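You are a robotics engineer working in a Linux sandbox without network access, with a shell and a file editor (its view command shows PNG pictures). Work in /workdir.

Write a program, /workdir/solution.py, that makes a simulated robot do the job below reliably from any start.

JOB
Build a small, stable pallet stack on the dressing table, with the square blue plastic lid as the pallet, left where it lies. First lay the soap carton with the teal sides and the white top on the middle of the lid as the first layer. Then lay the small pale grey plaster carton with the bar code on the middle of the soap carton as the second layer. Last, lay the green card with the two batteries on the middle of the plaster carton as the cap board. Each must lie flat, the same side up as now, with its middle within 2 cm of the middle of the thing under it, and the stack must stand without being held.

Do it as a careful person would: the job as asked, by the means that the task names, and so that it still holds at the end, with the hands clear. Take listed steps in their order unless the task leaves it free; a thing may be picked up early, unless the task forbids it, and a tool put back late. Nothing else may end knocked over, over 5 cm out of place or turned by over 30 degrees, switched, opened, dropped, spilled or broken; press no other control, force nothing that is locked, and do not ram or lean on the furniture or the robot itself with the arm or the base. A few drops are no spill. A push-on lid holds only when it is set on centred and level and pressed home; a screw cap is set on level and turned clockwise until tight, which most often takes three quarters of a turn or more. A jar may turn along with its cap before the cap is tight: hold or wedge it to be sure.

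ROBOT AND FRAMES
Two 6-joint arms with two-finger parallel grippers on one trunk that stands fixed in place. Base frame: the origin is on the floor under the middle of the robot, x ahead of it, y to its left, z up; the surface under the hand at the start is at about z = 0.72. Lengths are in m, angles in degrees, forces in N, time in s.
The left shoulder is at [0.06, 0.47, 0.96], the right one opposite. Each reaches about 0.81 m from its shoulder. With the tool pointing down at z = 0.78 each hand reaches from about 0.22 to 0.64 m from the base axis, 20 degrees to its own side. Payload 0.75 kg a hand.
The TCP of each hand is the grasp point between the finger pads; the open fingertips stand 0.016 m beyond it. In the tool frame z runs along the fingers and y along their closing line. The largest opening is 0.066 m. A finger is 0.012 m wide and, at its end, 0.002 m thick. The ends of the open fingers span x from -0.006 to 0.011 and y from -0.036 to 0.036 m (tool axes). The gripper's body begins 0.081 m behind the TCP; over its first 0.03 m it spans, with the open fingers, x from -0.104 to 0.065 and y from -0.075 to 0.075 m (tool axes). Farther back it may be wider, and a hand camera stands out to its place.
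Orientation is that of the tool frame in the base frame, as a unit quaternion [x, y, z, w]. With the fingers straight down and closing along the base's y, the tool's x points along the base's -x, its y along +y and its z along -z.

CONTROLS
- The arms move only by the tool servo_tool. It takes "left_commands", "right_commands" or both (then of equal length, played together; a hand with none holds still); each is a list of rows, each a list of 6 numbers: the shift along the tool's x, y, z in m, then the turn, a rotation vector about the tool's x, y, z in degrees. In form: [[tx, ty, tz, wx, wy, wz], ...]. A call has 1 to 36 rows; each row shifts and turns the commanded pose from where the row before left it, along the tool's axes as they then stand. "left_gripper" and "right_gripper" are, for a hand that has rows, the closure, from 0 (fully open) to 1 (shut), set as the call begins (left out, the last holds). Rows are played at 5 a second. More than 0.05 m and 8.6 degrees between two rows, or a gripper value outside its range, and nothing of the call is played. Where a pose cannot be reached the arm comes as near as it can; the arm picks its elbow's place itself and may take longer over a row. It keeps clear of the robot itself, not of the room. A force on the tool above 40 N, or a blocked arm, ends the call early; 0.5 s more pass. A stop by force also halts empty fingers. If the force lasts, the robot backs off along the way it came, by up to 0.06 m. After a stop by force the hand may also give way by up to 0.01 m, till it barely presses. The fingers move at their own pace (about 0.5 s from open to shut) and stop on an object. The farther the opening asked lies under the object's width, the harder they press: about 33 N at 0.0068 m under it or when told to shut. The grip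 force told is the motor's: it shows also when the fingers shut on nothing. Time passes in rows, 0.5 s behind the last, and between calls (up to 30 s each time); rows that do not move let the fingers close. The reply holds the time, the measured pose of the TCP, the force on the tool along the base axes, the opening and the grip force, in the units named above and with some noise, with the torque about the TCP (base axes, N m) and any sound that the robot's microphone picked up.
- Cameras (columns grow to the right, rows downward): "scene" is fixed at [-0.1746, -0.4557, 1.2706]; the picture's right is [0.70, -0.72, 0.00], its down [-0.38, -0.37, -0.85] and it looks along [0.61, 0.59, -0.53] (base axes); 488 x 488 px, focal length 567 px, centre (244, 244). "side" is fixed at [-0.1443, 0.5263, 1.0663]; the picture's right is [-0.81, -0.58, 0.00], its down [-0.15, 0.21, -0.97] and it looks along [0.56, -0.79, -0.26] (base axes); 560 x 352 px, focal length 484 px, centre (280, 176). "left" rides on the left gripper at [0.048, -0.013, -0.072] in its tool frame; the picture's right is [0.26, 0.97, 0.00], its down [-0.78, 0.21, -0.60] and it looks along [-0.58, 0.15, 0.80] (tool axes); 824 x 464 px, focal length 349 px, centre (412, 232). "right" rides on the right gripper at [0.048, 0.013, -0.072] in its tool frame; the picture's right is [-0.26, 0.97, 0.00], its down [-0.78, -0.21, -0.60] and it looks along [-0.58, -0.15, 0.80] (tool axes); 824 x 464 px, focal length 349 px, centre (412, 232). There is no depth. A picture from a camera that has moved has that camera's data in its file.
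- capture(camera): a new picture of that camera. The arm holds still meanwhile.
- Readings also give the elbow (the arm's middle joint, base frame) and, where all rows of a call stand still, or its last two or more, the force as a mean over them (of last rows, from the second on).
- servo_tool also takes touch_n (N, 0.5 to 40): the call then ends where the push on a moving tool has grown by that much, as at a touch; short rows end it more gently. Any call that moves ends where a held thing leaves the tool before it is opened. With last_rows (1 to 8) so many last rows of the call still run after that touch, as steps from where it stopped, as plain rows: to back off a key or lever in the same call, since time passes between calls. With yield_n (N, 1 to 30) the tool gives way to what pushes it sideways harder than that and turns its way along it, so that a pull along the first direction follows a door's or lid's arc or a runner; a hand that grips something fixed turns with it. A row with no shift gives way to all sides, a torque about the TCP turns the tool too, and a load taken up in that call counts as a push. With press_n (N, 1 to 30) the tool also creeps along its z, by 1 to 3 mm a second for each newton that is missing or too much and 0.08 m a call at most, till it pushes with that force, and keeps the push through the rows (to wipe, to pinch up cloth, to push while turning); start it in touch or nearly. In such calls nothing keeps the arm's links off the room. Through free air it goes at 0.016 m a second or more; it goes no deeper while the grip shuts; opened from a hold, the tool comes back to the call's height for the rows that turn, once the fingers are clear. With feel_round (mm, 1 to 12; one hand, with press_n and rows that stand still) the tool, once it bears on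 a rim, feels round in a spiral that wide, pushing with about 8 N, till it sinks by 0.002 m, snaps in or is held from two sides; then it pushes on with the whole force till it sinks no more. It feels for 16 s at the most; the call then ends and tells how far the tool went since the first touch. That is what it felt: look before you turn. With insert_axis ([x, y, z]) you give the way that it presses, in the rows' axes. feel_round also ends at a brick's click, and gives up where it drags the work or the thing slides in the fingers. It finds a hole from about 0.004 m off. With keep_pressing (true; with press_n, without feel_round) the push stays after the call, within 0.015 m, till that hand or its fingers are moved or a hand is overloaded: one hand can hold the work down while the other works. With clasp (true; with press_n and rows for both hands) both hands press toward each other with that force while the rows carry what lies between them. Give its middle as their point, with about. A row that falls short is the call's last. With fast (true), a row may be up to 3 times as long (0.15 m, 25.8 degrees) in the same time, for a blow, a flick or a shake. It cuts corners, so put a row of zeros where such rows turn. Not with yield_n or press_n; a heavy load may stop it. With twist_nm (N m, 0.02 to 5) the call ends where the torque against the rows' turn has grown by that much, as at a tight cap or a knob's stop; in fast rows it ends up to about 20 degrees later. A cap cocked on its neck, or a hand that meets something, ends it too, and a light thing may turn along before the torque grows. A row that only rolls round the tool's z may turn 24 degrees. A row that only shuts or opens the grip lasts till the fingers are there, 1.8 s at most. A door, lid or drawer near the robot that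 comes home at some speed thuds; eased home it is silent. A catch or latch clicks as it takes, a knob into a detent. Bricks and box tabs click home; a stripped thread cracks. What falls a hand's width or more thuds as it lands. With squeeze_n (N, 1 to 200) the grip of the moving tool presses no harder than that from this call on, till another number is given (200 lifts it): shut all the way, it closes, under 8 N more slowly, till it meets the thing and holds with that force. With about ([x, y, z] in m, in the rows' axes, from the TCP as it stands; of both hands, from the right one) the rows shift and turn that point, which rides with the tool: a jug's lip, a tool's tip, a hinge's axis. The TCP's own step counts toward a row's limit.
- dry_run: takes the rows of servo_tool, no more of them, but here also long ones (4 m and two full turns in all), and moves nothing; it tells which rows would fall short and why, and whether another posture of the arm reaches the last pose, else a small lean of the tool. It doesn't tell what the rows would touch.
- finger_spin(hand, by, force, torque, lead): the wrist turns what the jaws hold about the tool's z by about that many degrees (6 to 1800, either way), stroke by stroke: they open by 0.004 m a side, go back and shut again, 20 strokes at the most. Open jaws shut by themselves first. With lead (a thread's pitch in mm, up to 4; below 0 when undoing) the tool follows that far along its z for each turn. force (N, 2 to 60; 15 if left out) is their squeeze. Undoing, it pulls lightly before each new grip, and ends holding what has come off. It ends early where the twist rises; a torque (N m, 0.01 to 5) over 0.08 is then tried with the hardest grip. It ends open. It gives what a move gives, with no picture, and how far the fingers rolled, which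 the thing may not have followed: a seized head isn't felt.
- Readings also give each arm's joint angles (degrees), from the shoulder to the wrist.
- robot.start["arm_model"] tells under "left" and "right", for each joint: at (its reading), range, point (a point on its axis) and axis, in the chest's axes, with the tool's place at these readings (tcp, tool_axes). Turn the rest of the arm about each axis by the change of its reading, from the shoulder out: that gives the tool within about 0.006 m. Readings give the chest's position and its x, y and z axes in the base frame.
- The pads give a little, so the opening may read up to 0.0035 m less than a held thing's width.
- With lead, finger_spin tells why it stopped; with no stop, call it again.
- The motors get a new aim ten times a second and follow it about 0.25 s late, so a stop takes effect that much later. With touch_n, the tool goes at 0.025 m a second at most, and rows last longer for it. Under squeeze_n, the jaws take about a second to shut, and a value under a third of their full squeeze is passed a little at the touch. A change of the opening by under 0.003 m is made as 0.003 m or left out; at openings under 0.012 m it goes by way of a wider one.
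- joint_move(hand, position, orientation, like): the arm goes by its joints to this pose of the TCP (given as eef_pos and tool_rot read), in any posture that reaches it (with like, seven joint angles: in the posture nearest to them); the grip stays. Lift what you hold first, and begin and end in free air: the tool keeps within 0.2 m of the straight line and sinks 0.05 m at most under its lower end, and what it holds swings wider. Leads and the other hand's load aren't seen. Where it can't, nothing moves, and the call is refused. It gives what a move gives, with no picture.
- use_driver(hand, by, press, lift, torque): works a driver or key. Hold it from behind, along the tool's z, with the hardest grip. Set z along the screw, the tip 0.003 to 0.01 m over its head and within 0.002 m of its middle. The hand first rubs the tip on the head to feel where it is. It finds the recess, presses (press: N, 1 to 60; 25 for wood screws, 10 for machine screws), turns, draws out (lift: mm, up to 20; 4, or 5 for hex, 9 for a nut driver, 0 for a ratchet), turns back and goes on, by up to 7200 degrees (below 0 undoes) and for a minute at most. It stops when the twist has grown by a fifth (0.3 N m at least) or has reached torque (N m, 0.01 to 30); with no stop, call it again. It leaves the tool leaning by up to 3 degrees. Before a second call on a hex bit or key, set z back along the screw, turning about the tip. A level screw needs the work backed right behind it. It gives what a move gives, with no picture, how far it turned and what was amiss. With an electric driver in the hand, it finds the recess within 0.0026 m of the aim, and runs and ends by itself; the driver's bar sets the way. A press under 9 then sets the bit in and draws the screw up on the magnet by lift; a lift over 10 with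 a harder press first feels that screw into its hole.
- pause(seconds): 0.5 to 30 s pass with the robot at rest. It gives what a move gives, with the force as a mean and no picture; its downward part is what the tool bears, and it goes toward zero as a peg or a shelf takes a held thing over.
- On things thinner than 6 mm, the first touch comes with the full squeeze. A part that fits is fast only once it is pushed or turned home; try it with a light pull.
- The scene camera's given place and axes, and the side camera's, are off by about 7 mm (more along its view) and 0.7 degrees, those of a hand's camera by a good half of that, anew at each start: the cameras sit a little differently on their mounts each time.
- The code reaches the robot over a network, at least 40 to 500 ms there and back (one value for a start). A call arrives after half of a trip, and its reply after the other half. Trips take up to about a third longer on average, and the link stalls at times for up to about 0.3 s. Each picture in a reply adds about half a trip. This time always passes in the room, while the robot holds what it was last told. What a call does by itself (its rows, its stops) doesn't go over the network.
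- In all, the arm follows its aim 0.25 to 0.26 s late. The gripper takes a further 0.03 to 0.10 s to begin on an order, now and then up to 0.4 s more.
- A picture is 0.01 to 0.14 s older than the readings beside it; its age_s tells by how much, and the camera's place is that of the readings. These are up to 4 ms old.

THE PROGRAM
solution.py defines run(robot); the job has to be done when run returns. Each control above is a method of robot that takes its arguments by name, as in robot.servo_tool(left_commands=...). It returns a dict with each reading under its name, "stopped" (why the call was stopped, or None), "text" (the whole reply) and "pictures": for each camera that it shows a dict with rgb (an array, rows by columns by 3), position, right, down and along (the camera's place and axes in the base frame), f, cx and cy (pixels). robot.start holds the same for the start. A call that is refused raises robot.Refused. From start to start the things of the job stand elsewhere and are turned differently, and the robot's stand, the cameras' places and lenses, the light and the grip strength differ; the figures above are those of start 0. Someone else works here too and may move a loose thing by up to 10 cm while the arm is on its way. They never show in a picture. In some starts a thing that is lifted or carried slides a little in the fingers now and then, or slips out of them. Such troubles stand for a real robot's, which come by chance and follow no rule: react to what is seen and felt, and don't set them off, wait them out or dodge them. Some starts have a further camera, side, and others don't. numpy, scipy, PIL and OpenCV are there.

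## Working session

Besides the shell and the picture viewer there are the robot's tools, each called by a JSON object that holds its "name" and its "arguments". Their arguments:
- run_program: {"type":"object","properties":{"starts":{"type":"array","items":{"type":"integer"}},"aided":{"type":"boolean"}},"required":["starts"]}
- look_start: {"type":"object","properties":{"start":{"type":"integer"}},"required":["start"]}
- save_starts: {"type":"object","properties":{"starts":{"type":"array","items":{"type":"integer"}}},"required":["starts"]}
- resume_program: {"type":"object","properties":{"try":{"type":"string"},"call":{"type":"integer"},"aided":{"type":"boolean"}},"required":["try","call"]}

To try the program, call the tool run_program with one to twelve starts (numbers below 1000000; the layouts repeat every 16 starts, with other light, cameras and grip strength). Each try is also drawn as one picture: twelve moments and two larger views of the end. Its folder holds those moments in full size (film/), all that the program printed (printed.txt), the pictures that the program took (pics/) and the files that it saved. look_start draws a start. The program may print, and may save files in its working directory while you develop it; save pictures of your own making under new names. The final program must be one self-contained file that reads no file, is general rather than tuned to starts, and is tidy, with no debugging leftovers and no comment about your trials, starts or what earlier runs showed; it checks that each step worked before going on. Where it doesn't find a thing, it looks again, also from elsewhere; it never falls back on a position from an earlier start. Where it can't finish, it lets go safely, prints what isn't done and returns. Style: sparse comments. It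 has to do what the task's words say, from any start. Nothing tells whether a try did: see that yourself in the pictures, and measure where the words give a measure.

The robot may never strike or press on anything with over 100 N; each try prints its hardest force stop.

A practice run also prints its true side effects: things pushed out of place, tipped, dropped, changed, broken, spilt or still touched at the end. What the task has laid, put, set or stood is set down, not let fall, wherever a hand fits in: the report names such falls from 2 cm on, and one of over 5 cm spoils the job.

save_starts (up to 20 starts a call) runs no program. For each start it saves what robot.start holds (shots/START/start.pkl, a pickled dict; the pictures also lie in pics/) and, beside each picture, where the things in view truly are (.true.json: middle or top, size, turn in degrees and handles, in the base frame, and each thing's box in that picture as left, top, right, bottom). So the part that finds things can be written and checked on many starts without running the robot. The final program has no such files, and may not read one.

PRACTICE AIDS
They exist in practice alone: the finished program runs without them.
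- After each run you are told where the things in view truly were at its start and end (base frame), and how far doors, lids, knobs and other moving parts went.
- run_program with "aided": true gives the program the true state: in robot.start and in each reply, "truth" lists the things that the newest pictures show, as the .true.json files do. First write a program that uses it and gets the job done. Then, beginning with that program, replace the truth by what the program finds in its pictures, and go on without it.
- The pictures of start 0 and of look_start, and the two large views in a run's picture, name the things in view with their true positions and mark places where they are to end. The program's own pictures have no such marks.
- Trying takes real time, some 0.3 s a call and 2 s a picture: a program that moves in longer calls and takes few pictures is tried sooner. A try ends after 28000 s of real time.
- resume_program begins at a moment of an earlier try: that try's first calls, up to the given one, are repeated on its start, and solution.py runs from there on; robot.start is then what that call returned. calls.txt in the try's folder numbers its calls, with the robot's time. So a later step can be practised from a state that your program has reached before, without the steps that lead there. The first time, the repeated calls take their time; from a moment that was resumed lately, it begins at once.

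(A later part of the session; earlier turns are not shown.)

{"name": "run_program", "arguments": {"starts": [146,147,148,149,150,151,152,153,154,155,156,157], "aided": true}}

```text
start 146: the program ran to its end; ended at 250 s after 120 calls; force stops 0; side effects: none; picture: runs/020_start146/film.png
truly, at the start (base frame, m): soap box middle [0.433, 0.11, 0.737], turned -90.0 degrees; food box lid middle [0.327, -0.167, 0.724], turned 74.0 degrees; plaster box middle [0.433, -0.019, 0.729], turned -83.0 degrees; battery pack middle [0.484, -0.315, 0.728], turned 0.0 degrees; toner cap middle [0.588, -0.216, 0.844], turned -40.0 degrees; toner bottle middle [0.588, -0.216, 0.79], turned -40.0 degrees; coral lip tint cap middle [0.6, -0.137, 0.804], turned -78.0 degrees; sun cream tube middle [0.612, -0.181, 0.779], turned 105.0 degrees; eye cream jar lid middle [0.606, -0.263, 0.762], turned -90.0 degrees; violet perfume cap middle [0.64, -0.213, 0.788], turned -40.0 degrees; baby oil cap middle [0.674, -0.267, 0.837], turned -82.0 degrees; powder brush middle [0.573, 0.033, 0.732], turned -32.0 degrees; coral lip tint middle [0.6, -0.137, 0.758], turned -78.0 degrees; serum cap middle [0.657, -0.143, 0.81], turned -160.0 degrees; eye cream jar middle [0.606, -0.263, 0.745], turned -90.0 degrees; sun cream tube cap middle [0.612, -0.181, 0.733], turned 105.0 degrees
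truly, at the end (base frame, m): soap box middle [0.332, -0.164, 0.746], turned -62.0 degrees; food box lid middle [0.327, -0.166, 0.724], turned 74.0 degrees; plaster box middle [0.333, -0.164, 0.773], turned -62.0 degrees; battery pack middle [0.329, -0.157, 0.79], turned -62.0 degrees; toner cap middle [0.588, -0.216, 0.844], turned -40.0 degrees; toner bottle middle [0.588, -0.216, 0.79], turned -40.0 degrees; eye cream jar lid middle [0.606, -0.263, 0.762], turned -90.0 degrees; television power button middle [0.531, -0.58, 0.759], slid to -0.0 (shut 0.0, open 0.002); powder compact lid middle [0.613, -0.337, 0.739], turned to -0.0 degrees (shut 0.0, open 110.0); eye cream jar middle [0.606, -0.263, 0.745], turned -90.0 degrees; powder compact middle [0.614, -0.337, 0.729], turned -90.0 degrees; cotton pad box middle [0.492, -0.649, 0.775], turned -90.0 degrees; cloudy pouch middle [0.6, -0.475, 0.726]; baby oil cap middle [0.674, -0.267, 0.837], turned -82.0 degrees; coral lip tint cap middle [0.6, -0.137, 0.804], turned -78.0 degrees; sun cream tube middle [0.612, -0.181, 0.779], turned 105.0 degrees
truly, parts that move: powder compact lid turns from 0 (shut) to 110 (open) degrees: -0 at the start, -0 to -0 on the way, -0 at the end; top chest drawer slides from 0 (shut) to 328 (open) mm: 0 at the start, 0 to 0 on the way, 0 at the end; hair dryer switch slides from 0 (shut) to 14 (open) mm: -0 at the start, -0 to -0 on the way, -0 at the end; television power button slides from 0 (shut) to 2 (open) mm: -0 at the start, -0 to -0 on the way, -0 at the end
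Setback: the soap is not where it was.
Done: the soap, the plaster and the card are stacked on the lid.
calls 120 real 462s

start 147: the program ran to its end; ended at 322 s after 166 calls; force stops 0; side effects: none; picture: runs/020_start147/film.png
truly, at the start (base frame, m): soap box middle [0.308, 0.164, 0.737], turned -90.0 degrees; food box lid middle [0.415, -0.173, 0.724], turned 53.0 degrees; plaster box middle [0.463, 0.052, 0.729], turned 150.0 degrees; battery pack middle [0.347, -0.344, 0.728], turned 0.0 degrees; toner cap middle [0.588, -0.166, 0.844], turned -40.0 degrees; powder brush middle [0.573, 0.083, 0.732], turned -32.0 degrees; toner bottle middle [0.588, -0.166, 0.79], turned -40.0 degrees; coral lip tint cap middle [0.6, -0.087, 0.804], turned -78.0 degrees; hair brush middle [0.635, 0.08, 0.732], turned -86.0 degrees; eye cream jar lid middle [0.606, -0.213, 0.762], turned -90.0 degrees; sun cream tube middle [0.612, -0.131, 0.779], turned 105.0 degrees; baby oil cap middle [0.674, -0.217, 0.837], turned -82.0 degrees; violet perfume cap middle [0.64, -0.163, 0.788], turned -40.0 degrees; coral lip tint middle [0.6, -0.087, 0.758], turned -78.0 degrees; eye cream jar middle [0.606, -0.213, 0.745], turned -90.0 degrees; serum cap middle [0.657, -0.093, 0.81], turned -160.0 degrees
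truly, at the end (base frame, m): soap box middle [0.417, -0.168, 0.746], turned -82.0 degrees; food box lid middle [0.416, -0.173, 0.724], turned 53.0 degrees; plaster box middle [0.414, -0.166, 0.773], turned 114.0 degrees; battery pack middle [0.418, -0.169, 0.79], turned 114.0 degrees; lip tint cap middle [0.333, -0.629, 0.803], turned -65.0 degrees; television power button middle [0.531, -0.53, 0.759], slid to -0.0 (shut 0.0, open 0.002); cotton pad box middle [0.492, -0.599, 0.775], turned -90.0 degrees; toner cap middle [0.588, -0.166, 0.844], turned -40.0 degrees; cloudy pouch middle [0.6, -0.425, 0.726]; toner bottle middle [0.588, -0.166, 0.79], turned -40.0 degrees; powder compact lid middle [0.614, -0.287, 0.739], turned to -0.0 degrees (shut 0.0, open 110.0); eye cream jar lid middle [0.606, -0.213, 0.762], turned -90.0 degrees; powder compact middle [0.614, -0.287, 0.729], turned -90.0 degrees; face wash tube middle [0.312, -0.72, 0.782], turned 140.0 degrees; eye cream jar middle [0.606, -0.213, 0.745], turned -90.0 degrees; emery board middle [0.632, -0.339, 0.725], turned 0.0 degrees
truly, parts that move: powder compact lid turns from 0 (shut) to 110 (open) degrees: -0 at the start, -0 to -0 on the way, -0 at the end; top chest drawer slides from 0 (shut) to 328 (open) mm: 0 at the start, 0 to 0 on the way, 0 at the end; television power button slides from 0 (shut) to 2 (open) mm: -0 at the start, -0 to -0 on the way, -0 at the end
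Setback: the plaster slipped out.
Done: the soap, the plaster and the card are stacked on the lid.
calls 166 real 537s

start 148: the program ran to its end; ended at 274 s after 138 calls; force stops 0; side effects: none; picture: runs/020_start148/film.png
truly, at the start (base frame, m): soap box middle [0.327, 0.247, 0.737], turned -90.0 degrees; food box lid middle [0.376, -0.063, 0.724], turned -90.0 degrees; plaster box middle [0.464, 0.052, 0.729], turned -50.0 degrees; battery pack middle [0.446, -0.158, 0.728], turned 0.0 degrees; hair dryer middle [0.708, 0.393, 0.754], turned 90.0 degrees; toner cap middle [0.588, -0.116, 0.844], turned -40.0 degrees; hair dryer switch middle [0.726, 0.34, 0.769], slid to -0.0 (shut 0.0, open 0.014); powder brush middle [0.573, 0.133, 0.732], turned -32.0 degrees; coral lip tint cap middle [0.6, -0.037, 0.804], turned -78.0 degrees; toner bottle middle [0.588, -0.116, 0.79], turned -40.0 degrees; sun cream tube middle [0.612, -0.081, 0.779], turned 105.0 degrees; hair brush middle [0.635, 0.13, 0.732], turned -86.0 degrees; coral lip tint middle [0.6, -0.037, 0.758], turned -78.0 degrees; eye cream jar lid middle [0.606, -0.163, 0.762], turned -90.0 degrees; serum cap middle [0.657, -0.043, 0.81], turned -160.0 degrees; violet perfume cap middle [0.64, -0.113, 0.788], turned -40.0 degrees
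truly, at the end (base frame, m): soap box middle [0.379, -0.068, 0.746], turned 136.0 degrees; food box lid middle [0.376, -0.064, 0.724], turned -90.0 degrees; plaster box middle [0.378, -0.068, 0.773], turned -44.0 degrees; battery pack middle [0.373, -0.063, 0.79], turned -44.0 degrees; lip tint cap middle [0.333, -0.579, 0.803], turned -65.0 degrees; cotton pad box middle [0.492, -0.549, 0.775], turned -90.0 degrees; face wash tube middle [0.312, -0.67, 0.782], turned 140.0 degrees; plastic basket middle [0.36, -0.667, 0.774], turned -103.0 degrees; cloudy pouch middle [0.6, -0.375, 0.726]; toner cap middle [0.588, -0.116, 0.844], turned -40.0 degrees; face mask box middle [0.381, -0.679, 0.74], turned -103.0 degrees; powder compact lid middle [0.614, -0.237, 0.739], turned to -0.0 degrees (shut 0.0, open 110.0); powder compact middle [0.614, -0.237, 0.729], turned -90.0 degrees; face mist bottle cap middle [0.38, -0.749, 0.843], turned 30.0 degrees; eye cream jar lid middle [0.606, -0.163, 0.762], turned -90.0 degrees; body scrub tube middle [0.338, -0.73, 0.782], turned -171.0 degrees
truly, parts that move: hair dryer switch slides from 0 (shut) to 14 (open) mm: -0 at the start, -0 to -0 on the way, -0 at the end; top chest drawer slides from 0 (shut) to 328 (open) mm: 0 at the start, 0 to 0 on the way, 0 at the end; powder compact lid turns from 0 (shut) to 110 (open) degrees: -0 at the start, -0 to -0 on the way, -0 at the end; standby button slides from 0 (shut) to 2 (open) mm: -0 at the start, -0 to -0 on the way, -0 at the end; middle chest drawer slides from 0 (shut) to 328 (open) mm: 0 at the start, 0 to 0 on the way, 0 at the end; hair mist bottle button slides from 0 (shut) to 5 (open) mm: -0 at the start, -0 to -0 on the way, -0 at the end
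Setback: the plaster is not where it was.
Done: the soap, the plaster and the card are stacked on the lid.
calls 138 real 486s

start 149: the program ran to its end; ended at 242 s after 127 calls; force stops 0; side effects: none; picture: runs/020_start149/film.png
truly, at the start (base frame, m): soap box middle [0.302, 0.117, 0.737], turned -90.0 degrees; food box lid middle [0.333, -0.126, 0.724], turned -145.0 degrees; plaster box middle [0.441, 0.047, 0.729], turned 95.0 degrees; battery pack middle [0.381, -0.271, 0.728], turned 0.0 degrees; toner cap middle [0.588, -0.216, 0.844], turned -40.0 degrees; coral lip tint cap middle [0.6, -0.137, 0.804], turned -78.0 degrees; powder brush middle [0.573, 0.033, 0.732], turned -32.0 degrees; toner bottle middle [0.588, -0.216, 0.79], turned -40.0 degrees; sun cream tube middle [0.612, -0.181, 0.779], turned 105.0 degrees; coral lip tint middle [0.6, -0.137, 0.758], turned -78.0 degrees; serum cap middle [0.657, -0.143, 0.81], turned -160.0 degrees; eye cream jar lid middle [0.606, -0.263, 0.762], turned -90.0 degrees; violet perfume cap middle [0.64, -0.213, 0.788], turned -40.0 degrees; baby oil cap middle [0.674, -0.267, 0.837], turned -82.0 degrees; hair brush middle [0.635, 0.03, 0.732], turned -86.0 degrees; top chest drawer middle [0.462, 0.089, 0.588], slid to 0.0 (shut 0.0, open 0.328)
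truly, at the end (base frame, m): soap box middle [0.333, -0.126, 0.746], turned -100.0 degrees; food box lid middle [0.334, -0.126, 0.724], turned -145.0 degrees; plaster box middle [0.329, -0.128, 0.773], turned 110.0 degrees; battery pack middle [0.331, -0.138, 0.79], turned 109.0 degrees; toner cap middle [0.588, -0.216, 0.844], turned -40.0 degrees; toner bottle middle [0.588, -0.216, 0.79], turned -40.0 degrees; television power button middle [0.531, -0.58, 0.759], slid to -0.0 (shut 0.0, open 0.002); lip tint middle [0.333, -0.679, 0.757], turned -65.0 degrees; eye cream jar lid middle [0.606, -0.263, 0.762], turned -90.0 degrees; powder compact lid middle [0.613, -0.337, 0.739], turned to -0.0 degrees (shut 0.0, open 110.0); cotton pad box middle [0.492, -0.649, 0.775], turned -90.0 degrees; eye cream jar middle [0.606, -0.263, 0.745], turned -90.0 degrees; cloudy pouch middle [0.6, -0.475, 0.726]; baby oil cap middle [0.674, -0.267, 0.837], turned -82.0 degrees; sun cream tube middle [0.612, -0.181, 0.779], turned 105.0 degrees; coral lip tint cap middle [0.6, -0.137, 0.804], turned -78.0 degrees
truly, parts that move: top chest drawer slides from 0 (shut) to 328 (open) mm: 0 at the start, 0 to 0 on the way, 0 at the end; powder compact lid turns from 0 (shut) to 110 (open) degrees: -0 at the start, -0 to -0 on the way, -0 at the end; channel down button slides from 0 (shut) to 2 (open) mm: -0 at the start, -0 to -0 on the way, -0 at the end; hair dryer switch slides from 0 (shut) to 14 (open) mm: -0 at the start, -0 to -0 on the way, -0 at the end; television power button slides from 0 (shut) to 2 (open) mm: -0 at the start, -0 to -0 on the way, -0 at the end
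Setback: the card slipped out.
Done: the soap, the plaster and the card are stacked on the lid.
calls 127 real 447s

start 150: the program ran to its end; ended at 308 s after 157 calls; force stops 0; side effects: none; picture: runs/020_start150/film.png
truly, at the start (base frame, m): soap box middle [0.425, 0.165, 0.737], turned -90.0 degrees; food box lid middle [0.396, -0.133, 0.724], turned -125.0 degrees; plaster box middle [0.505, 0.06, 0.729], turned 69.0 degrees; battery pack middle [0.374, -0.272, 0.728], turned 0.0 degrees; toner cap middle [0.588, -0.166, 0.844], turned -40.0 degrees; coral lip tint cap middle [0.6, -0.087, 0.804], turned -78.0 degrees; toner bottle middle [0.588, -0.166, 0.79], turned -40.0 degrees; powder brush middle [0.573, 0.083, 0.732], turned -32.0 degrees; sun cream tube middle [0.612, -0.131, 0.779], turned 105.0 degrees; eye cream jar lid middle [0.606, -0.213, 0.762], turned -90.0 degrees; coral lip tint middle [0.6, -0.087, 0.758], turned -78.0 degrees; violet perfume cap middle [0.64, -0.163, 0.788], turned -40.0 degrees; serum cap middle [0.657, -0.093, 0.81], turned -160.0 degrees; baby oil cap middle [0.674, -0.217, 0.837], turned -82.0 degrees; eye cream jar middle [0.606, -0.213, 0.745], turned -90.0 degrees; sun cream tube cap middle [0.612, -0.131, 0.733], turned 105.0 degrees
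truly, at the end (base frame, m): soap box middle [0.397, -0.131, 0.746], turned -171.0 degrees; food box lid middle [0.397, -0.132, 0.724], turned -125.0 degrees; plaster box middle [0.398, -0.129, 0.773], turned 9.0 degrees; battery pack middle [0.393, -0.133, 0.79], turned 9.0 degrees; lip tint cap middle [0.333, -0.629, 0.803], turned -65.0 degrees; television power button middle [0.531, -0.53, 0.759], slid to -0.0 (shut 0.0, open 0.002); cotton pad box middle [0.492, -0.599, 0.775], turned -90.0 degrees; toner cap middle [0.588, -0.166, 0.844], turned -40.0 degrees; lid middle [0.31, -0.679, 0.79], turned -50.0 degrees; cloudy pouch middle [0.6, -0.425, 0.726]; toner bottle middle [0.588, -0.166, 0.79], turned -40.0 degrees; eye cream jar lid middle [0.606, -0.213, 0.762], turned -90.0 degrees; powder compact lid middle [0.614, -0.287, 0.739], turned to -0.0 degrees (shut 0.0, open 110.0); powder compact middle [0.614, -0.287, 0.729], turned -90.0 degrees; eye cream jar middle [0.606, -0.213, 0.745], turned -90.0 degrees; face wash tube middle [0.312, -0.72, 0.782], turned 140.0 degrees
truly, parts that move: television power button slides from 0 (shut) to 2 (open) mm: -0 at the start, -0 to -0 on the way, -0 at the end; hair dryer switch slides from 0 (shut) to 14 (open) mm: -0 at the start, -0 to -0 on the way, -0 at the end; powder compact lid turns from 0 (shut) to 110 (open) degrees: -0 at the start, -0 to -0 on the way, -0 at the end
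Setback: the soap is not where it was.
Done: the soap, the plaster and the card are stacked on the lid.
calls 157 real 516s

start 151: the program ran to its end; ended at 362 s after 180 calls; force stops 0; side effects: none; picture: runs/020_start151/film.png
truly, at the start (base frame, m): soap box middle [0.398, 0.148, 0.737], turned -90.0 degrees; food box lid middle [0.389, -0.137, 0.724], turned -19.0 degrees; plaster box middle [0.43, 0.014, 0.729], turned -46.0 degrees; battery pack middle [0.458, -0.263, 0.728], turned 0.0 degrees; toner cap middle [0.588, -0.166, 0.844], turned -40.0 degrees; toner bottle middle [0.588, -0.166, 0.79], turned -40.0 degrees; coral lip tint cap middle [0.6, -0.087, 0.804], turned -78.0 degrees; sun cream tube middle [0.612, -0.131, 0.779], turned 105.0 degrees; eye cream jar lid middle [0.606, -0.213, 0.762], turned -90.0 degrees; coral lip tint middle [0.6, -0.087, 0.758], turned -78.0 degrees; violet perfume cap middle [0.64, -0.163, 0.788], turned -40.0 degrees; eye cream jar middle [0.606, -0.213, 0.745], turned -90.0 degrees; serum cap middle [0.657, -0.093, 0.81], turned -160.0 degrees; baby oil cap middle [0.674, -0.217, 0.837], turned -82.0 degrees; sun cream tube cap middle [0.612, -0.131, 0.733], turned 105.0 degrees; violet perfume middle [0.64, -0.163, 0.759], turned -40.0 degrees
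truly, at the end (base frame, m): soap box middle [0.396, -0.141, 0.745], turned -65.0 degrees; food box lid middle [0.392, -0.132, 0.724], turned -20.0 degrees; plaster box middle [0.397, -0.141, 0.771], turned -66.0 degrees; battery pack middle [0.403, -0.146, 0.789], turned 114.0 degrees; lip tint middle [0.333, -0.629, 0.757], turned -65.0 degrees; television power button middle [0.531, -0.53, 0.759], slid to -0.0 (shut 0.0, open 0.002); cotton pad box middle [0.492, -0.599, 0.775], turned -90.0 degrees; toner cap middle [0.588, -0.166, 0.844], turned -40.0 degrees; cloudy pouch middle [0.6, -0.425, 0.726]; toner bottle middle [0.588, -0.166, 0.79], turned -40.0 degrees; eye cream jar lid middle [0.606, -0.213, 0.762], turned -90.0 degrees; powder compact lid middle [0.614, -0.287, 0.739], turned to -0.0 degrees (shut 0.0, open 110.0); powder compact middle [0.614, -0.287, 0.729], turned -90.0 degrees; eye cream jar middle [0.606, -0.213, 0.745], turned -90.0 degrees; face wash tube middle [0.312, -0.72, 0.782], turned 140.0 degrees; emery board middle [0.632, -0.339, 0.725], turned 0.0 degrees
truly, parts that move: television power button slides from 0 (shut) to 2 (open) mm: -0 at the start, -0 to -0 on the way, -0 at the end; powder compact lid turns from 0 (shut) to 110 (open) degrees: -0 at the start, -0 to -0 on the way, -0 at the end; hair dryer switch slides from 0 (shut) to 14 (open) mm: -0 at the start, -0 to -0 on the way, -0 at the end
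Setback: it is out of reach.
Done: the soap, the plaster and the card are stacked on the lid.
calls 180 real 602s

start 152: the program ran to its end; ended at 326 s after 146 calls; force stops 0; side effects: none; picture: runs/020_start152/film.png
truly, at the start (base frame, m): soap box middle [0.407, 0.146, 0.737], turned -90.0 degrees; food box lid middle [0.458, -0.132, 0.724], turned -121.0 degrees; plaster box middle [0.47, 0.028, 0.729], turned 121.0 degrees; battery pack middle [0.388, -0.335, 0.728], turned 0.0 degrees; toner cap middle [0.588, -0.166, 0.844], turned -40.0 degrees; toner bottle middle [0.588, -0.166, 0.79], turned -40.0 degrees; coral lip tint cap middle [0.6, -0.087, 0.804], turned -78.0 degrees; powder brush middle [0.573, 0.083, 0.732], turned -32.0 degrees; sun cream tube middle [0.612, -0.131, 0.779], turned 105.0 degrees; eye cream jar lid middle [0.606, -0.213, 0.762], turned -90.0 degrees; violet perfume cap middle [0.64, -0.163, 0.788], turned -40.0 degrees; coral lip tint middle [0.6, -0.087, 0.758], turned -78.0 degrees; eye cream jar middle [0.606, -0.213, 0.745], turned -90.0 degrees; baby oil cap middle [0.674, -0.217, 0.837], turned -82.0 degrees; serum cap middle [0.657, -0.093, 0.81], turned -160.0 degrees; sun cream tube cap middle [0.612, -0.131, 0.733], turned 105.0 degrees
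truly, at the end (base frame, m): soap box middle [0.459, -0.127, 0.746], turned 103.0 degrees; food box lid middle [0.459, -0.131, 0.724], turned -121.0 degrees; plaster box middle [0.461, -0.127, 0.773], turned 73.0 degrees; battery pack middle [0.463, -0.131, 0.79], turned 73.0 degrees; lip tint middle [0.333, -0.629, 0.757], turned -65.0 degrees; television power button middle [0.531, -0.53, 0.759], slid to -0.0 (shut 0.0, open 0.002); cotton pad box middle [0.492, -0.599, 0.775], turned -90.0 degrees; toner cap middle [0.588, -0.166, 0.844], turned -40.0 degrees; hair oil bottle middle [0.31, -0.679, 0.758], turned -50.0 degrees; cloudy pouch middle [0.6, -0.425, 0.726]; powder compact lid middle [0.614, -0.287, 0.739], turned to -0.0 degrees (shut 0.0, open 110.0); eye cream jar lid middle [0.606, -0.213, 0.762], turned -90.0 degrees; toner bottle middle [0.588, -0.166, 0.79], turned -40.0 degrees; face wash tube middle [0.312, -0.72, 0.782], turned 140.0 degrees; powder compact middle [0.614, -0.287, 0.729], turned -90.0 degrees; emery board middle [0.632, -0.339, 0.725], turned 0.0 degrees
truly, parts that move: powder compact lid turns from 0 (shut) to 110 (open) degrees: -0 at the start, -0 to -0 on the way, -0 at the end; television power button slides from 0 (shut) to 2 (open) mm: -0 at the start, -0 to -0 on the way, -0 at the end
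Setback: the plaster is not where it was.
Done: the soap, the plaster and the card are stacked on the lid.
calls 146 real 534s

start 153: the program ran to its end; ended at 279 s after 141 calls; force stops 0; side effects: none; picture: runs/020_start153/film.png
truly, at the start (base frame, m): soap box middle [0.385, 0.179, 0.737], turned -90.0 degrees; food box lid middle [0.414, -0.099, 0.724], turned 30.0 degrees; plaster box middle [0.488, 0.068, 0.729], turned 140.0 degrees; battery pack middle [0.408, -0.252, 0.728], turned 0.0 degrees; powder brush middle [0.623, 0.133, 0.732], turned -32.0 degrees; toner cap middle [0.638, -0.116, 0.844], turned -40.0 degrees; top chest drawer middle [0.512, 0.189, 0.588], slid to 0.0 (shut 0.0, open 0.328); hair brush middle [0.685, 0.13, 0.732], turned -86.0 degrees; coral lip tint cap middle [0.65, -0.037, 0.804], turned -78.0 degrees; toner bottle middle [0.638, -0.116, 0.79], turned -40.0 degrees; hair dryer middle [0.758, 0.393, 0.754], turned 90.0 degrees; coral lip tint middle [0.65, -0.037, 0.758], turned -78.0 degrees; sun cream tube middle [0.662, -0.081, 0.779], turned 105.0 degrees; eye cream jar lid middle [0.656, -0.163, 0.762], turned -90.0 degrees; serum cap middle [0.707, -0.043, 0.81], turned -160.0 degrees; violet perfume cap middle [0.69, -0.113, 0.788], turned -40.0 degrees
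truly, at the end (base frame, m): soap box middle [0.415, -0.098, 0.746], turned -106.0 degrees; food box lid middle [0.415, -0.098, 0.724], turned 30.0 degrees; plaster box middle [0.417, -0.096, 0.773], turned 73.0 degrees; battery pack middle [0.416, -0.099, 0.79], turned 74.0 degrees; lip tint cap middle [0.383, -0.579, 0.803], turned -65.0 degrees; cotton pad box middle [0.542, -0.549, 0.775], turned -90.0 degrees; face wash tube middle [0.362, -0.67, 0.782], turned 140.0 degrees; television power button middle [0.581, -0.48, 0.759], slid to -0.0 (shut 0.0, open 0.002); plastic basket middle [0.41, -0.667, 0.774], turned -103.0 degrees; day cream tube middle [0.356, -0.703, 0.78], turned 161.0 degrees; face mask box middle [0.431, -0.679, 0.74], turned -103.0 degrees; body scrub tube middle [0.388, -0.73, 0.782], turned -171.0 degrees; cloudy pouch middle [0.65, -0.375, 0.726]; face mist bottle button middle [0.43, -0.749, 0.848], slid to -0.0 (shut 0.0, open 0.005); face mist bottle cap middle [0.43, -0.749, 0.843], turned 30.0 degrees; toner cap middle [0.638, -0.116, 0.844], turned -40.0 degrees
truly, parts that move: top chest drawer slides from 0 (shut) to 328 (open) mm: 0 at the start, 0 to 0 on the way, 0 at the end; face mist bottle button slides from 0 (shut) to 5 (open) mm: -0 at the start, -0 to -0 on the way, -0 at the end; powder compact lid turns from 0 (shut) to 110 (open) degrees: -0 at the start, -0 to -0 on the way, -0 at the end; television power button slides from 0 (shut) to 2 (open) mm: -0 at the start, -0 to -0 on the way, -0 at the end
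Done: the soap, the plaster and the card are stacked on the lid.
calls 141 real 480s

start 154: the program ran to its end; ended at 195 s after 98 calls; force stops 0; side effects: none; picture: runs/020_start154/film.png
truly, at the start (base frame, m): soap box middle [0.393, 0.167, 0.737], turned -90.0 degrees; food box lid middle [0.378, -0.05, 0.724], turned 115.0 degrees; plaster box middle [0.547, 0.131, 0.729], turned -20.0 degrees; battery pack middle [0.494, -0.205, 0.728], turned 0.0 degrees; toner cap middle [0.638, -0.166, 0.844], turned -40.0 degrees; coral lip tint cap middle [0.65, -0.087, 0.804], turned -78.0 degrees; toner bottle middle [0.638, -0.166, 0.79], turned -40.0 degrees; coral lip tint middle [0.65, -0.087, 0.758], turned -78.0 degrees; powder brush middle [0.623, 0.083, 0.732], turned -32.0 degrees; sun cream tube middle [0.662, -0.131, 0.779], turned 105.0 degrees; sun cream tube cap middle [0.662, -0.131, 0.733], turned 105.0 degrees; eye cream jar lid middle [0.656, -0.213, 0.762], turned -90.0 degrees; eye cream jar middle [0.656, -0.213, 0.745], turned -90.0 degrees; violet perfume cap middle [0.69, -0.163, 0.788], turned -40.0 degrees; serum cap middle [0.707, -0.093, 0.81], turned -160.0 degrees; top chest drawer middle [0.512, 0.139, 0.588], slid to 0.0 (shut 0.0, open 0.328)
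truly, at the end (base frame, m): soap box middle [0.379, -0.059, 0.746], turned -20.0 degrees; food box lid middle [0.379, -0.051, 0.724], turned 115.0 degrees; plaster box middle [0.376, -0.059, 0.773], turned -21.0 degrees; battery pack middle [0.371, -0.057, 0.79], turned -20.0 degrees; lip tint middle [0.383, -0.629, 0.757], turned -65.0 degrees; television power button middle [0.581, -0.53, 0.759], slid to -0.0 (shut 0.0, open 0.002); cotton pad box middle [0.542, -0.599, 0.775], turned -90.0 degrees; face wash tube middle [0.362, -0.72, 0.782], turned 140.0 degrees; toner cap middle [0.638, -0.166, 0.844], turned -40.0 degrees; plastic basket middle [0.41, -0.717, 0.774], turned -103.0 degrees; cloudy pouch middle [0.65, -0.425, 0.726]; toner bottle middle [0.638, -0.166, 0.79], turned -40.0 degrees; powder compact lid middle [0.664, -0.287, 0.739], turned to -0.0 degrees (shut 0.0, open 110.0); eye cream jar lid middle [0.656, -0.213, 0.762], turned -90.0 degrees; powder compact middle [0.664, -0.287, 0.729], turned -90.0 degrees
truly, parts that move: top chest drawer slides from 0 (shut) to 328 (open) mm: 0 at the start, 0 to 0 on the way, 0 at the end; powder compact lid turns from 0 (shut) to 110 (open) degrees: -0 at the start, -0 to -0 on the way, -0 at the end; television power button slides from 0 (shut) to 2 (open) mm: -0 at the start, -0 to -0 on the way, -0 at the end; hair dryer switch slides from 0 (shut) to 14 (open) mm: -0 at the start, -0 to -0 on the way, -0 at the end; middle chest drawer slides from 0 (shut) to 328 (open) mm: 0 at the start, 0 to 0 on the way, 0 at the end
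Setback: the soap has moved.
Done: the soap, the plaster and the card are stacked on the lid.
calls 98 real 353s

start 155: the program ran to its end; ended at 225 s after 102 calls; force stops 0; side effects: none; picture: runs/020_start155/film.png
truly, at the start (base frame, m): soap box middle [0.392, 0.078, 0.737], turned -90.0 degrees; food box lid middle [0.367, -0.076, 0.724], turned 110.0 degrees; plaster box middle [0.472, 0.07, 0.729], turned -171.0 degrees; battery pack middle [0.423, -0.347, 0.728], turned 0.0 degrees; toner cap middle [0.588, -0.166, 0.844], turned -40.0 degrees; toner bottle middle [0.588, -0.166, 0.79], turned -40.0 degrees; coral lip tint cap middle [0.6, -0.087, 0.804], turned -78.0 degrees; sun cream tube middle [0.612, -0.131, 0.779], turned 105.0 degrees; eye cream jar lid middle [0.606, -0.213, 0.762], turned -90.0 degrees; violet perfume cap middle [0.64, -0.163, 0.788], turned -40.0 degrees; coral lip tint middle [0.6, -0.087, 0.758], turned -78.0 degrees; eye cream jar middle [0.606, -0.213, 0.745], turned -90.0 degrees; baby oil cap middle [0.674, -0.217, 0.837], turned -82.0 degrees; serum cap middle [0.657, -0.093, 0.81], turned -160.0 degrees; sun cream tube cap middle [0.612, -0.131, 0.733], turned 105.0 degrees; powder brush middle [0.573, 0.083, 0.732], turned -32.0 degrees
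truly, at the end (base frame, m): soap box middle [0.366, -0.08, 0.746], turned 155.0 degrees; food box lid middle [0.368, -0.076, 0.724], turned 111.0 degrees; plaster box middle [0.367, -0.079, 0.773], turned 139.0 degrees; battery pack middle [0.359, -0.072, 0.79], turned -40.0 degrees; lip tint cap middle [0.333, -0.629, 0.803], turned -65.0 degrees; television power button middle [0.531, -0.53, 0.759], slid to -0.0 (shut 0.0, open 0.002); toner cap middle [0.588, -0.166, 0.844], turned -40.0 degrees; cotton pad box middle [0.492, -0.599, 0.775], turned -90.0 degrees; toner bottle middle [0.588, -0.166, 0.79], turned -40.0 degrees; cloudy pouch middle [0.6, -0.425, 0.726]; eye cream jar lid middle [0.606, -0.213, 0.762], turned -90.0 degrees; powder compact lid middle [0.614, -0.287, 0.739], turned to -0.0 degrees (shut 0.0, open 110.0); powder compact middle [0.614, -0.287, 0.729], turned -90.0 degrees; eye cream jar middle [0.606, -0.213, 0.745], turned -90.0 degrees; face wash tube middle [0.312, -0.72, 0.782], turned 140.0 degrees; emery board middle [0.632, -0.339, 0.725], turned 0.0 degrees
truly, parts that move: top chest drawer slides from 0 (shut) to 328 (open) mm: 0 at the start, 0 to 0 on the way, 0 at the end; powder compact lid turns from 0 (shut) to 110 (open) degrees: -0 at the start, -0 to -0 on the way, -0 at the end; hair dryer switch slides from 0 (shut) to 14 (open) mm: -0 at the start, -0 to -0 on the way, -0 at the end; middle chest drawer slides from 0 (shut) to 328 (open) mm: 0 at the start, 0 to 0 on the way, 0 at the end; television power button slides from 0 (shut) to 2 (open) mm: -0 at the start, -0 to -0 on the way, -0 at the end
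Setback: the plaster has moved.
Done: the soap, the plaster and the card are stacked on the lid.
calls 102 real 394s

start 156: the program ran to its end; ended at 175 s after 89 calls; force stops 0; side effects: none; picture: runs/020_start156/film.png
truly, at the start (base frame, m): soap box middle [0.39, 0.165, 0.737], turned -90.0 degrees; food box lid middle [0.351, 0.005, 0.724], turned -54.0 degrees; plaster box middle [0.479, 0.165, 0.729], turned -108.0 degrees; battery pack middle [0.438, -0.208, 0.728], turned 0.0 degrees; toner cap middle [0.588, -0.116, 0.844], turned -40.0 degrees; toner bottle middle [0.588, -0.116, 0.79], turned -40.0 degrees; coral lip tint cap middle [0.6, -0.037, 0.804], turned -78.0 degrees; eye cream jar lid middle [0.606, -0.163, 0.762], turned -90.0 degrees; sun cream tube middle [0.612, -0.081, 0.779], turned 105.0 degrees; violet perfume cap middle [0.64, -0.113, 0.788], turned -40.0 degrees; baby oil cap middle [0.674, -0.167, 0.837], turned -82.0 degrees; eye cream jar middle [0.606, -0.163, 0.745], turned -90.0 degrees; coral lip tint middle [0.6, -0.037, 0.758], turned -78.0 degrees; serum cap middle [0.657, -0.043, 0.81], turned -160.0 degrees; sun cream tube cap middle [0.612, -0.081, 0.733], turned 105.0 degrees; violet perfume middle [0.64, -0.113, 0.759], turned -40.0 degrees
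truly, at the end (base frame, m): soap box middle [0.354, 0.01, 0.746], turned -98.0 degrees; food box lid middle [0.352, 0.005, 0.724], turned -54.0 degrees; plaster box middle [0.356, 0.009, 0.773], turned -98.0 degrees; battery pack middle [0.351, -0.003, 0.79], turned 82.0 degrees; lip tint cap middle [0.333, -0.579, 0.803], turned -65.0 degrees; cotton pad box middle [0.492, -0.549, 0.775], turned -90.0 degrees; face wash tube middle [0.312, -0.67, 0.782], turned 140.0 degrees; plastic basket middle [0.36, -0.667, 0.774], turned -103.0 degrees; cloudy pouch middle [0.6, -0.375, 0.726]; day cream tube middle [0.306, -0.703, 0.78], turned 161.0 degrees; toner cap middle [0.588, -0.116, 0.844], turned -40.0 degrees; face mask box middle [0.381, -0.679, 0.74], turned -103.0 degrees; powder compact lid middle [0.614, -0.237, 0.739], turned to -0.0 degrees (shut 0.0, open 110.0); face mist bottle button middle [0.38, -0.749, 0.848], slid to -0.0 (shut 0.0, open 0.005); face mist bottle cap middle [0.38, -0.749, 0.843], turned 30.0 degrees; body scrub tube middle [0.338, -0.73, 0.782], turned -171.0 degrees
truly, parts that move: powder compact lid turns from 0 (shut) to 110 (open) degrees: -0 at the start, -0 to -0 on the way, -0 at the end; hair mist bottle button slides from 0 (shut) to 5 (open) mm: -0 at the start, -0 to -0 on the way, -0 at the end; face mist bottle button slides from 0 (shut) to 5 (open) mm: -0 at the start, -0 to -0 on the way, -0 at the end
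Done: the soap, the plaster and the card are stacked on the lid.
calls 89 real 333s

start 157: the program ran to its end; ended at 226 s after 121 calls; force stops 0; side effects: none; picture: runs/020_start157/film.png
truly, at the start (base frame, m): soap box middle [0.321, 0.136, 0.737], turned -90.0 degrees; food box lid middle [0.369, -0.177, 0.724], turned 146.0 degrees; plaster box middle [0.444, -0.047, 0.729], turned -107.0 degrees; battery pack middle [0.33, -0.405, 0.728], turned 0.0 degrees; toner cap middle [0.538, -0.216, 0.844], turned -40.0 degrees; toner bottle middle [0.538, -0.216, 0.79], turned -40.0 degrees; eye cream jar lid middle [0.556, -0.263, 0.762], turned -90.0 degrees; coral lip tint cap middle [0.55, -0.137, 0.804], turned -78.0 degrees; baby oil cap middle [0.624, -0.267, 0.837], turned -82.0 degrees; sun cream tube middle [0.562, -0.181, 0.779], turned 105.0 degrees; powder brush middle [0.523, 0.033, 0.732], turned -32.0 degrees; violet perfume cap middle [0.59, -0.213, 0.788], turned -40.0 degrees; eye cream jar middle [0.556, -0.263, 0.745], turned -90.0 degrees; powder compact lid middle [0.563, -0.337, 0.739], turned to -0.0 degrees (shut 0.0, open 110.0); powder compact middle [0.564, -0.337, 0.729], turned -90.0 degrees; coral lip tint middle [0.55, -0.137, 0.758], turned -78.0 degrees
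truly, at the end (base frame, m): soap box middle [0.368, -0.174, 0.746], turned -80.0 degrees; food box lid middle [0.37, -0.176, 0.724], turned 145.0 degrees; plaster box middle [0.372, -0.172, 0.773], turned -81.0 degrees; battery pack middle [0.374, -0.175, 0.79], turned 100.0 degrees; toner cap middle [0.538, -0.216, 0.844], turned -40.0 degrees; toner bottle middle [0.538, -0.216, 0.79], turned -40.0 degrees; eye cream jar lid middle [0.556, -0.263, 0.762], turned -90.0 degrees; powder compact lid middle [0.563, -0.337, 0.739], turned to -0.0 degrees (shut 0.0, open 110.0); television power button middle [0.481, -0.58, 0.759], slid to -0.0 (shut 0.0, open 0.002); lip tint cap middle [0.283, -0.679, 0.803], turned -65.0 degrees; powder compact middle [0.564, -0.337, 0.729], turned -90.0 degrees; eye cream jar middle [0.556, -0.263, 0.745], turned -90.0 degrees; baby oil cap middle [0.624, -0.267, 0.837], turned -82.0 degrees; cloudy pouch middle [0.55, -0.475, 0.726]; violet perfume cap middle [0.59, -0.213, 0.788], turned -40.0 degrees; sun cream tube middle [0.562, -0.181, 0.779], turned 105.0 degrees
truly, parts that move: powder compact lid turns from 0 (shut) to 110 (open) degrees: -0 at the start, -0 to -0 on the way, -0 at the end; television power button slides from 0 (shut) to 2 (open) mm: -0 at the start, -0 to -0 on the way, -0 at the end; top chest drawer slides from 0 (shut) to 328 (open) mm: 0 at the start, 0 to 0 on the way, 0 at the end; middle chest drawer slides from 0 (shut) to 328 (open) mm: 0 at the start, 0 to 0 on the way, 0 at the end
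Setback: the soap is not where it was.
Done: the soap, the plaster and the card are stacked on the lid.
calls 121 real 421s
```

```bash
cd /workdir; cat dev/short.py | head -20; grep -v ' mv ' runs/020_start151/notes.txt | cut -c1-190
```

```text
import pickle,sys,glob,numpy as np
for d in sorted(glob.glob(f'runs/{sys.argv[1]}*/log.pkl')):
    L=pickle.load(open(d,'rb'))
    C=[e for e in L if e[0] in('servo','capture')]
    for i,(k,kw,r) in enumerate(C):
        if k!='servo': continue
        h='left' if 'left_commands' in kw else 'right'
        t=[l for l in r['text'].split('\n') if not any(l.startswith(p) for p in('left_','right_','chest','time','left joints allow','right joints allow')) and l.strip()]
        if t: print(d.split('/')[1],i+1,h,r[h+'_eef_pos'],' | '.join(t)[:230].replace('hand out of reach, approached as far as the arm can',''))
  0 surv           sc |-           |-           |-           |-          
  0 surv           le |-           |-           |-           |-          
  0 surv           ri |-           |-           |-           |-          
     find lid scene True [ 381. -138.  720.] tilt 0
     find soap scene True [389. 148. 720.] tilt 0
     find plaster scene True [423.  12. 720.] tilt 0
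     find card scene True [ 455. -267.  720.] tilt 0
PICK soap -> lid left [180.   0.   0.] cost 0.0 0.5s
  4 pick8          le |+0.95/1.0 |+1.03/1.0  -0  0 -0 |+1.00/1.0   0 -0 -1 |+1.00/0.5   0  0 -1
  6 pick13.clos5   le |+0.92/0.8 |+1.05/0.7  -0 -0 -0 |+0.99/1.0   0 -0 -1 |-   0  0 -1
  8 pick14.clos5   le |- |+0.95/0.7  -0 -0 -0 |+0.94/1.0   0 -1 -1 |-   0  0 -1
 11 put_3          le |+0.85/0.5 |H+1.01/0.6  -2  0  0 |+1.05/0.7   0 -1 -1 |-   0  0 -1 hold [5.2 0.2 8.2] -1
PLACE lid None (array([392., 112., 720.]), np.float64(59.99999999999999))
 14 put_20         le |+0.84/0.3 |H+1.02/0.6  -3 -0 -0 |-  -0 -1 -1 |-   0  0 -1 hold [5.3 0.2 8.1] -1
 20 put_24         le |+0.91/0.2 |H+1.03/0.6  -2 -0 -1 |+0.94/0.2  -0 -1 -1 |-   0  0 -1 hold [5.2 0.2 8. ] -1
 25 put_28         le |+1.03/0.9 |+1.05/1.0  -1 -1 -0 |+1.00/0.7  -0 -1 -1 |+0.98/0.4  -0  0 -1
PICK soap -> lid right [  0. -29.   0.] cost 1.4 0.5s
 30 pick8          ri |- |+0.99/1.0   0 -1 -0 |+1.03/0.8   0 -1 -1 |-  -1 -0 -1
!! Setback: it is out of reach.
 32 reco           ri |- |+0.98/1.0   0 -1 -0 |+1.03/0.8   0 -1 -1 |-  -1 -0 -1
PICK soap -> lid left [0. 0. 0.] cost 0.0 0.7s
 37 pick8          le |- |+1.04/1.0   0 -1 -0 |-   0 -1 -1 |-  -1 -0 -1
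 40 pick13.clos5   le |- |+0.95/0.8   0 -1 -0 |-   0 -1 -1 |-  -1 -0 -1
 43 pick14.clos5   le |- |+0.98/0.7   0 -1 -0 |-   0 -1 -1 |-  -1 -0 -1
 46 put_3          le |- |H+0.92/0.7  -0  0 -0 |-   0 -1 -1 |-  -1 -0 -1 hold [1.6 0.3 5.8] 1
PLACE lid None (array([392., 112., 720.]), np.float64(59.99999999999999))
 49 put_20         le |- |H+0.92/0.7   0  0  0 |-   0 -1 -1 |-  -1 -0 -1 hold [1.6 0.3 5.9] 1
 54 put_24         le |- |H+1.05/0.7   0 -0  0 |-   0 -1 -1 |-  -1 -0 -1 hold [1.2 0.4 5.4] 2
 59 put_28         le |- |+1.04/1.0   0 -1 -0 |-   0 -1 -1 |-  -1 -0 -1
PICK soap -> lid right [  0. -29.   0.] cost 1.7 0.5s
 64 pick8          ri |- |+1.00/1.0   0 -0 -0 |+1.01/0.9   0 -1 -1 |-  -1 -0 -1
 66 pick13.clos5   ri |- |+1.02/0.9   0 -0 -0 |+0.97/0.3   0 -1 -1 |-  -1 -0 -1
 68 pick14.clos5   ri |- |+0.85/0.8   1 -0 -0 |-   0 -1 -1 |-  -1 -0 -1
 71 put_3          ri |- |H+0.83/0.7   1 -0 -1 |-   0 -1 -1 |-  -1 -0 -1 hold [ 4.8 -0.1  8.2] -28
PLACE lid 45 
 74 put_13         ri |- |H+0.76/0.7  -5  6  6 |-   0 -1 -1 |-  -1 -0 -1 hold [ 4.9 -0.2  8.5] -27
 75 put_13         sc |- |H-  -5  6  6 |+0.93/0.9   0 -1 -1 |+0.97/1.0  -1 -0 -1 hold [ 4.9 -0.2  8.5] -27
 78 put_20         ri |- |H+0.80/0.7  -5  6  6 |-   0 -1 -1 |-  -1 -0 -1 hold [ 4.9 -0.2  8.6] -27
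 79 put_20         sc |+0.90/0.4 |H-  -4  6  6 |+0.88/1.0   0 -1 -1 |+1.07/1.0  -0 -0 -1 hold [ 4.9 -0.2  8.6] -27
 84 put_24         ri |- |H+0.86/0.7  -2  9  5 |-   2  3 -1 |-   2  4 -1 hold [ 4.4 -0.1  7.5] -30
 89 put_28         ri |+0.96/0.6 |+0.97/1.0   0  3 -1 |+1.02/0.8   3  3 -1 |-   2  4 -1
PICK plaster -> soap left [180. -10.   0.] cost 0.0 1.2s
 94 pick8          le |- |-   0  3 -1 |+1.05/1.0   3  3 -1 |-   2  4 -1
 96 pick13.clos5   le |- |-   0  3 -1 |+0.89/1.0   3  3 -1 |-   2  4 -1
 98 pick14.clos5   le |- |-   0  3 -1 |+0.86/1.0   3  3 -1 |-   2  4 -1
101 put_3          le |- |-   0  3 -1 |H+0.76/0.9   2  2 -1 |-   2  4 -1 hold [ 4.6  0.2 12.1] -9
PLACE soap None (array([392.,  -8., 720.]), np.float64(89.99999999999999))
104 put_20         le |+0.81/0.3 |+0.94/1.0   0  2 -0 |H+0.87/0.9   1  1  1 |+0.76/0.5   1  4 -1 hold [ 4.6  0.2 12.1] -9
110 put_24         le |+0.85/0.5 |+0.90/0.8  -0  1 -0 |H+0.94/0.8  -2  1 -0 |+0.68/0.5   1  3 -1 hold [ 4.7  0.2 11.4] -9
115 put_28         le |+0.93/0.7 |+0.92/1.0   0  1 -1 |+1.05/1.0  -0  1 -1 |+0.70/0.6   1  3 -1
PICK plaster -> soap right [  0. -10.   0.] cost 0.0 0.9s
120 pick8          ri |- |-   0  1 -1 |+1.05/1.0   1  0 -1 |-   1  3 -1
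122 pick13.clos5   ri |- |-   0  1 -1 |+0.99/1.0   1  0 -1 |-   1  3 -1
124 pick14.clos5   ri |- |-   0  1 -1 |+0.99/1.0   1  0 -1 |-   1  3 -1
127 put_3          ri |- |-   0  1 -1 |H+0.84/0.8   2 -0 -1 |-   1  3 -1 hold [ 3.3 -0.2 12.2] -8
PLACE soap 0 
130 put_13         ri |- |+1.01/0.7   0  1 -1 |H+0.79/0.8   1  2 -1 |+1.23/0.3   0  2 -1 hold [ 3.3 -0.3 12.3] -8
133 put_20         ri |+0.89/0.3 |-   0  1 -1 |H+0.85/0.8   2  2 -2 |-  -0  3 -1 hold [ 3.3 -0.3 12.3] -8
134 put_20         sc |+1.02/0.5 |+0.80/0.6   0  1 -1 |H-   2  2 -2 |+1.05/1.0   0  1 -1 hold [ 3.3 -0.3 12.3] -8
142 put_24         ri |+0.95/0.2 |+0.91/0.4   0  1 -1 |H+0.80/0.8   2  2 -2 |-  -0  1 -1 hold [ 2.9 -0.2 11.8] -11
147 put_28         ri |+1.04/0.6 |+0.85/0.6   0  1 -1 |+0.94/1.0   0  2 -1 |-   0  1 -1
PICK card -> plaster right [  0. -10.   0.] cost 0.9 0.4s
151 pick8          ri |- |-   0  1 -1 |-   0  2 -2 |+1.32/1.0   0  1 -1
153 pick13.clos5   ri |- |-   0  1 -1 |-   0  2 -2 |+1.32/0.6   0  1 -1
155 pick14.clos5   ri |- |-   0  1 -1 |-   0  2 -2 |+1.31/0.6   0  1 -1
158 put_3          ri |- |-   0  1 -1 |-   0  2 -2 |H+1.29/0.4  -1  1 -2 hold [23.1 -3.1 10. ] -10
PLACE plaster 0 
161 put_13         ri |- |-   0  1 -1 |+1.05/0.7   0  2 -1 |H+1.20/0.4   1  3 -1 hold [23.1 -3.1 10. ] -10
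164 put_20         ri |- |-   0  1 -1 |-   0  2 -1 |H+1.22/0.4   2  0 -1 hold [23.  -3.2 10.1] -10
165 put_20         sc |+1.05/0.5 |-0.77/0.3   0  1 -1 |-   0  2 -1 |H-   2  0 -1 hold [23.  -3.2 10.1] -10
172 put_24         ri |- |-   0  1 -1 |-   0  2 -1 |H+1.12/0.4   2 -0 -3 hold [22.7 -3.2  9.2] -12
177 put_28         ri |+1.02/0.5 |-   0  1 -1 |-   0  2 -1 |+1.27/1.0   0  0 -2
180                sc |+1.08/0.5 |-   0  1 -1 |-   0  2 -1 |+0.79/1.0   1  0 -2
!! Done: the soap, the plaster and the card are stacked on the lid.
```

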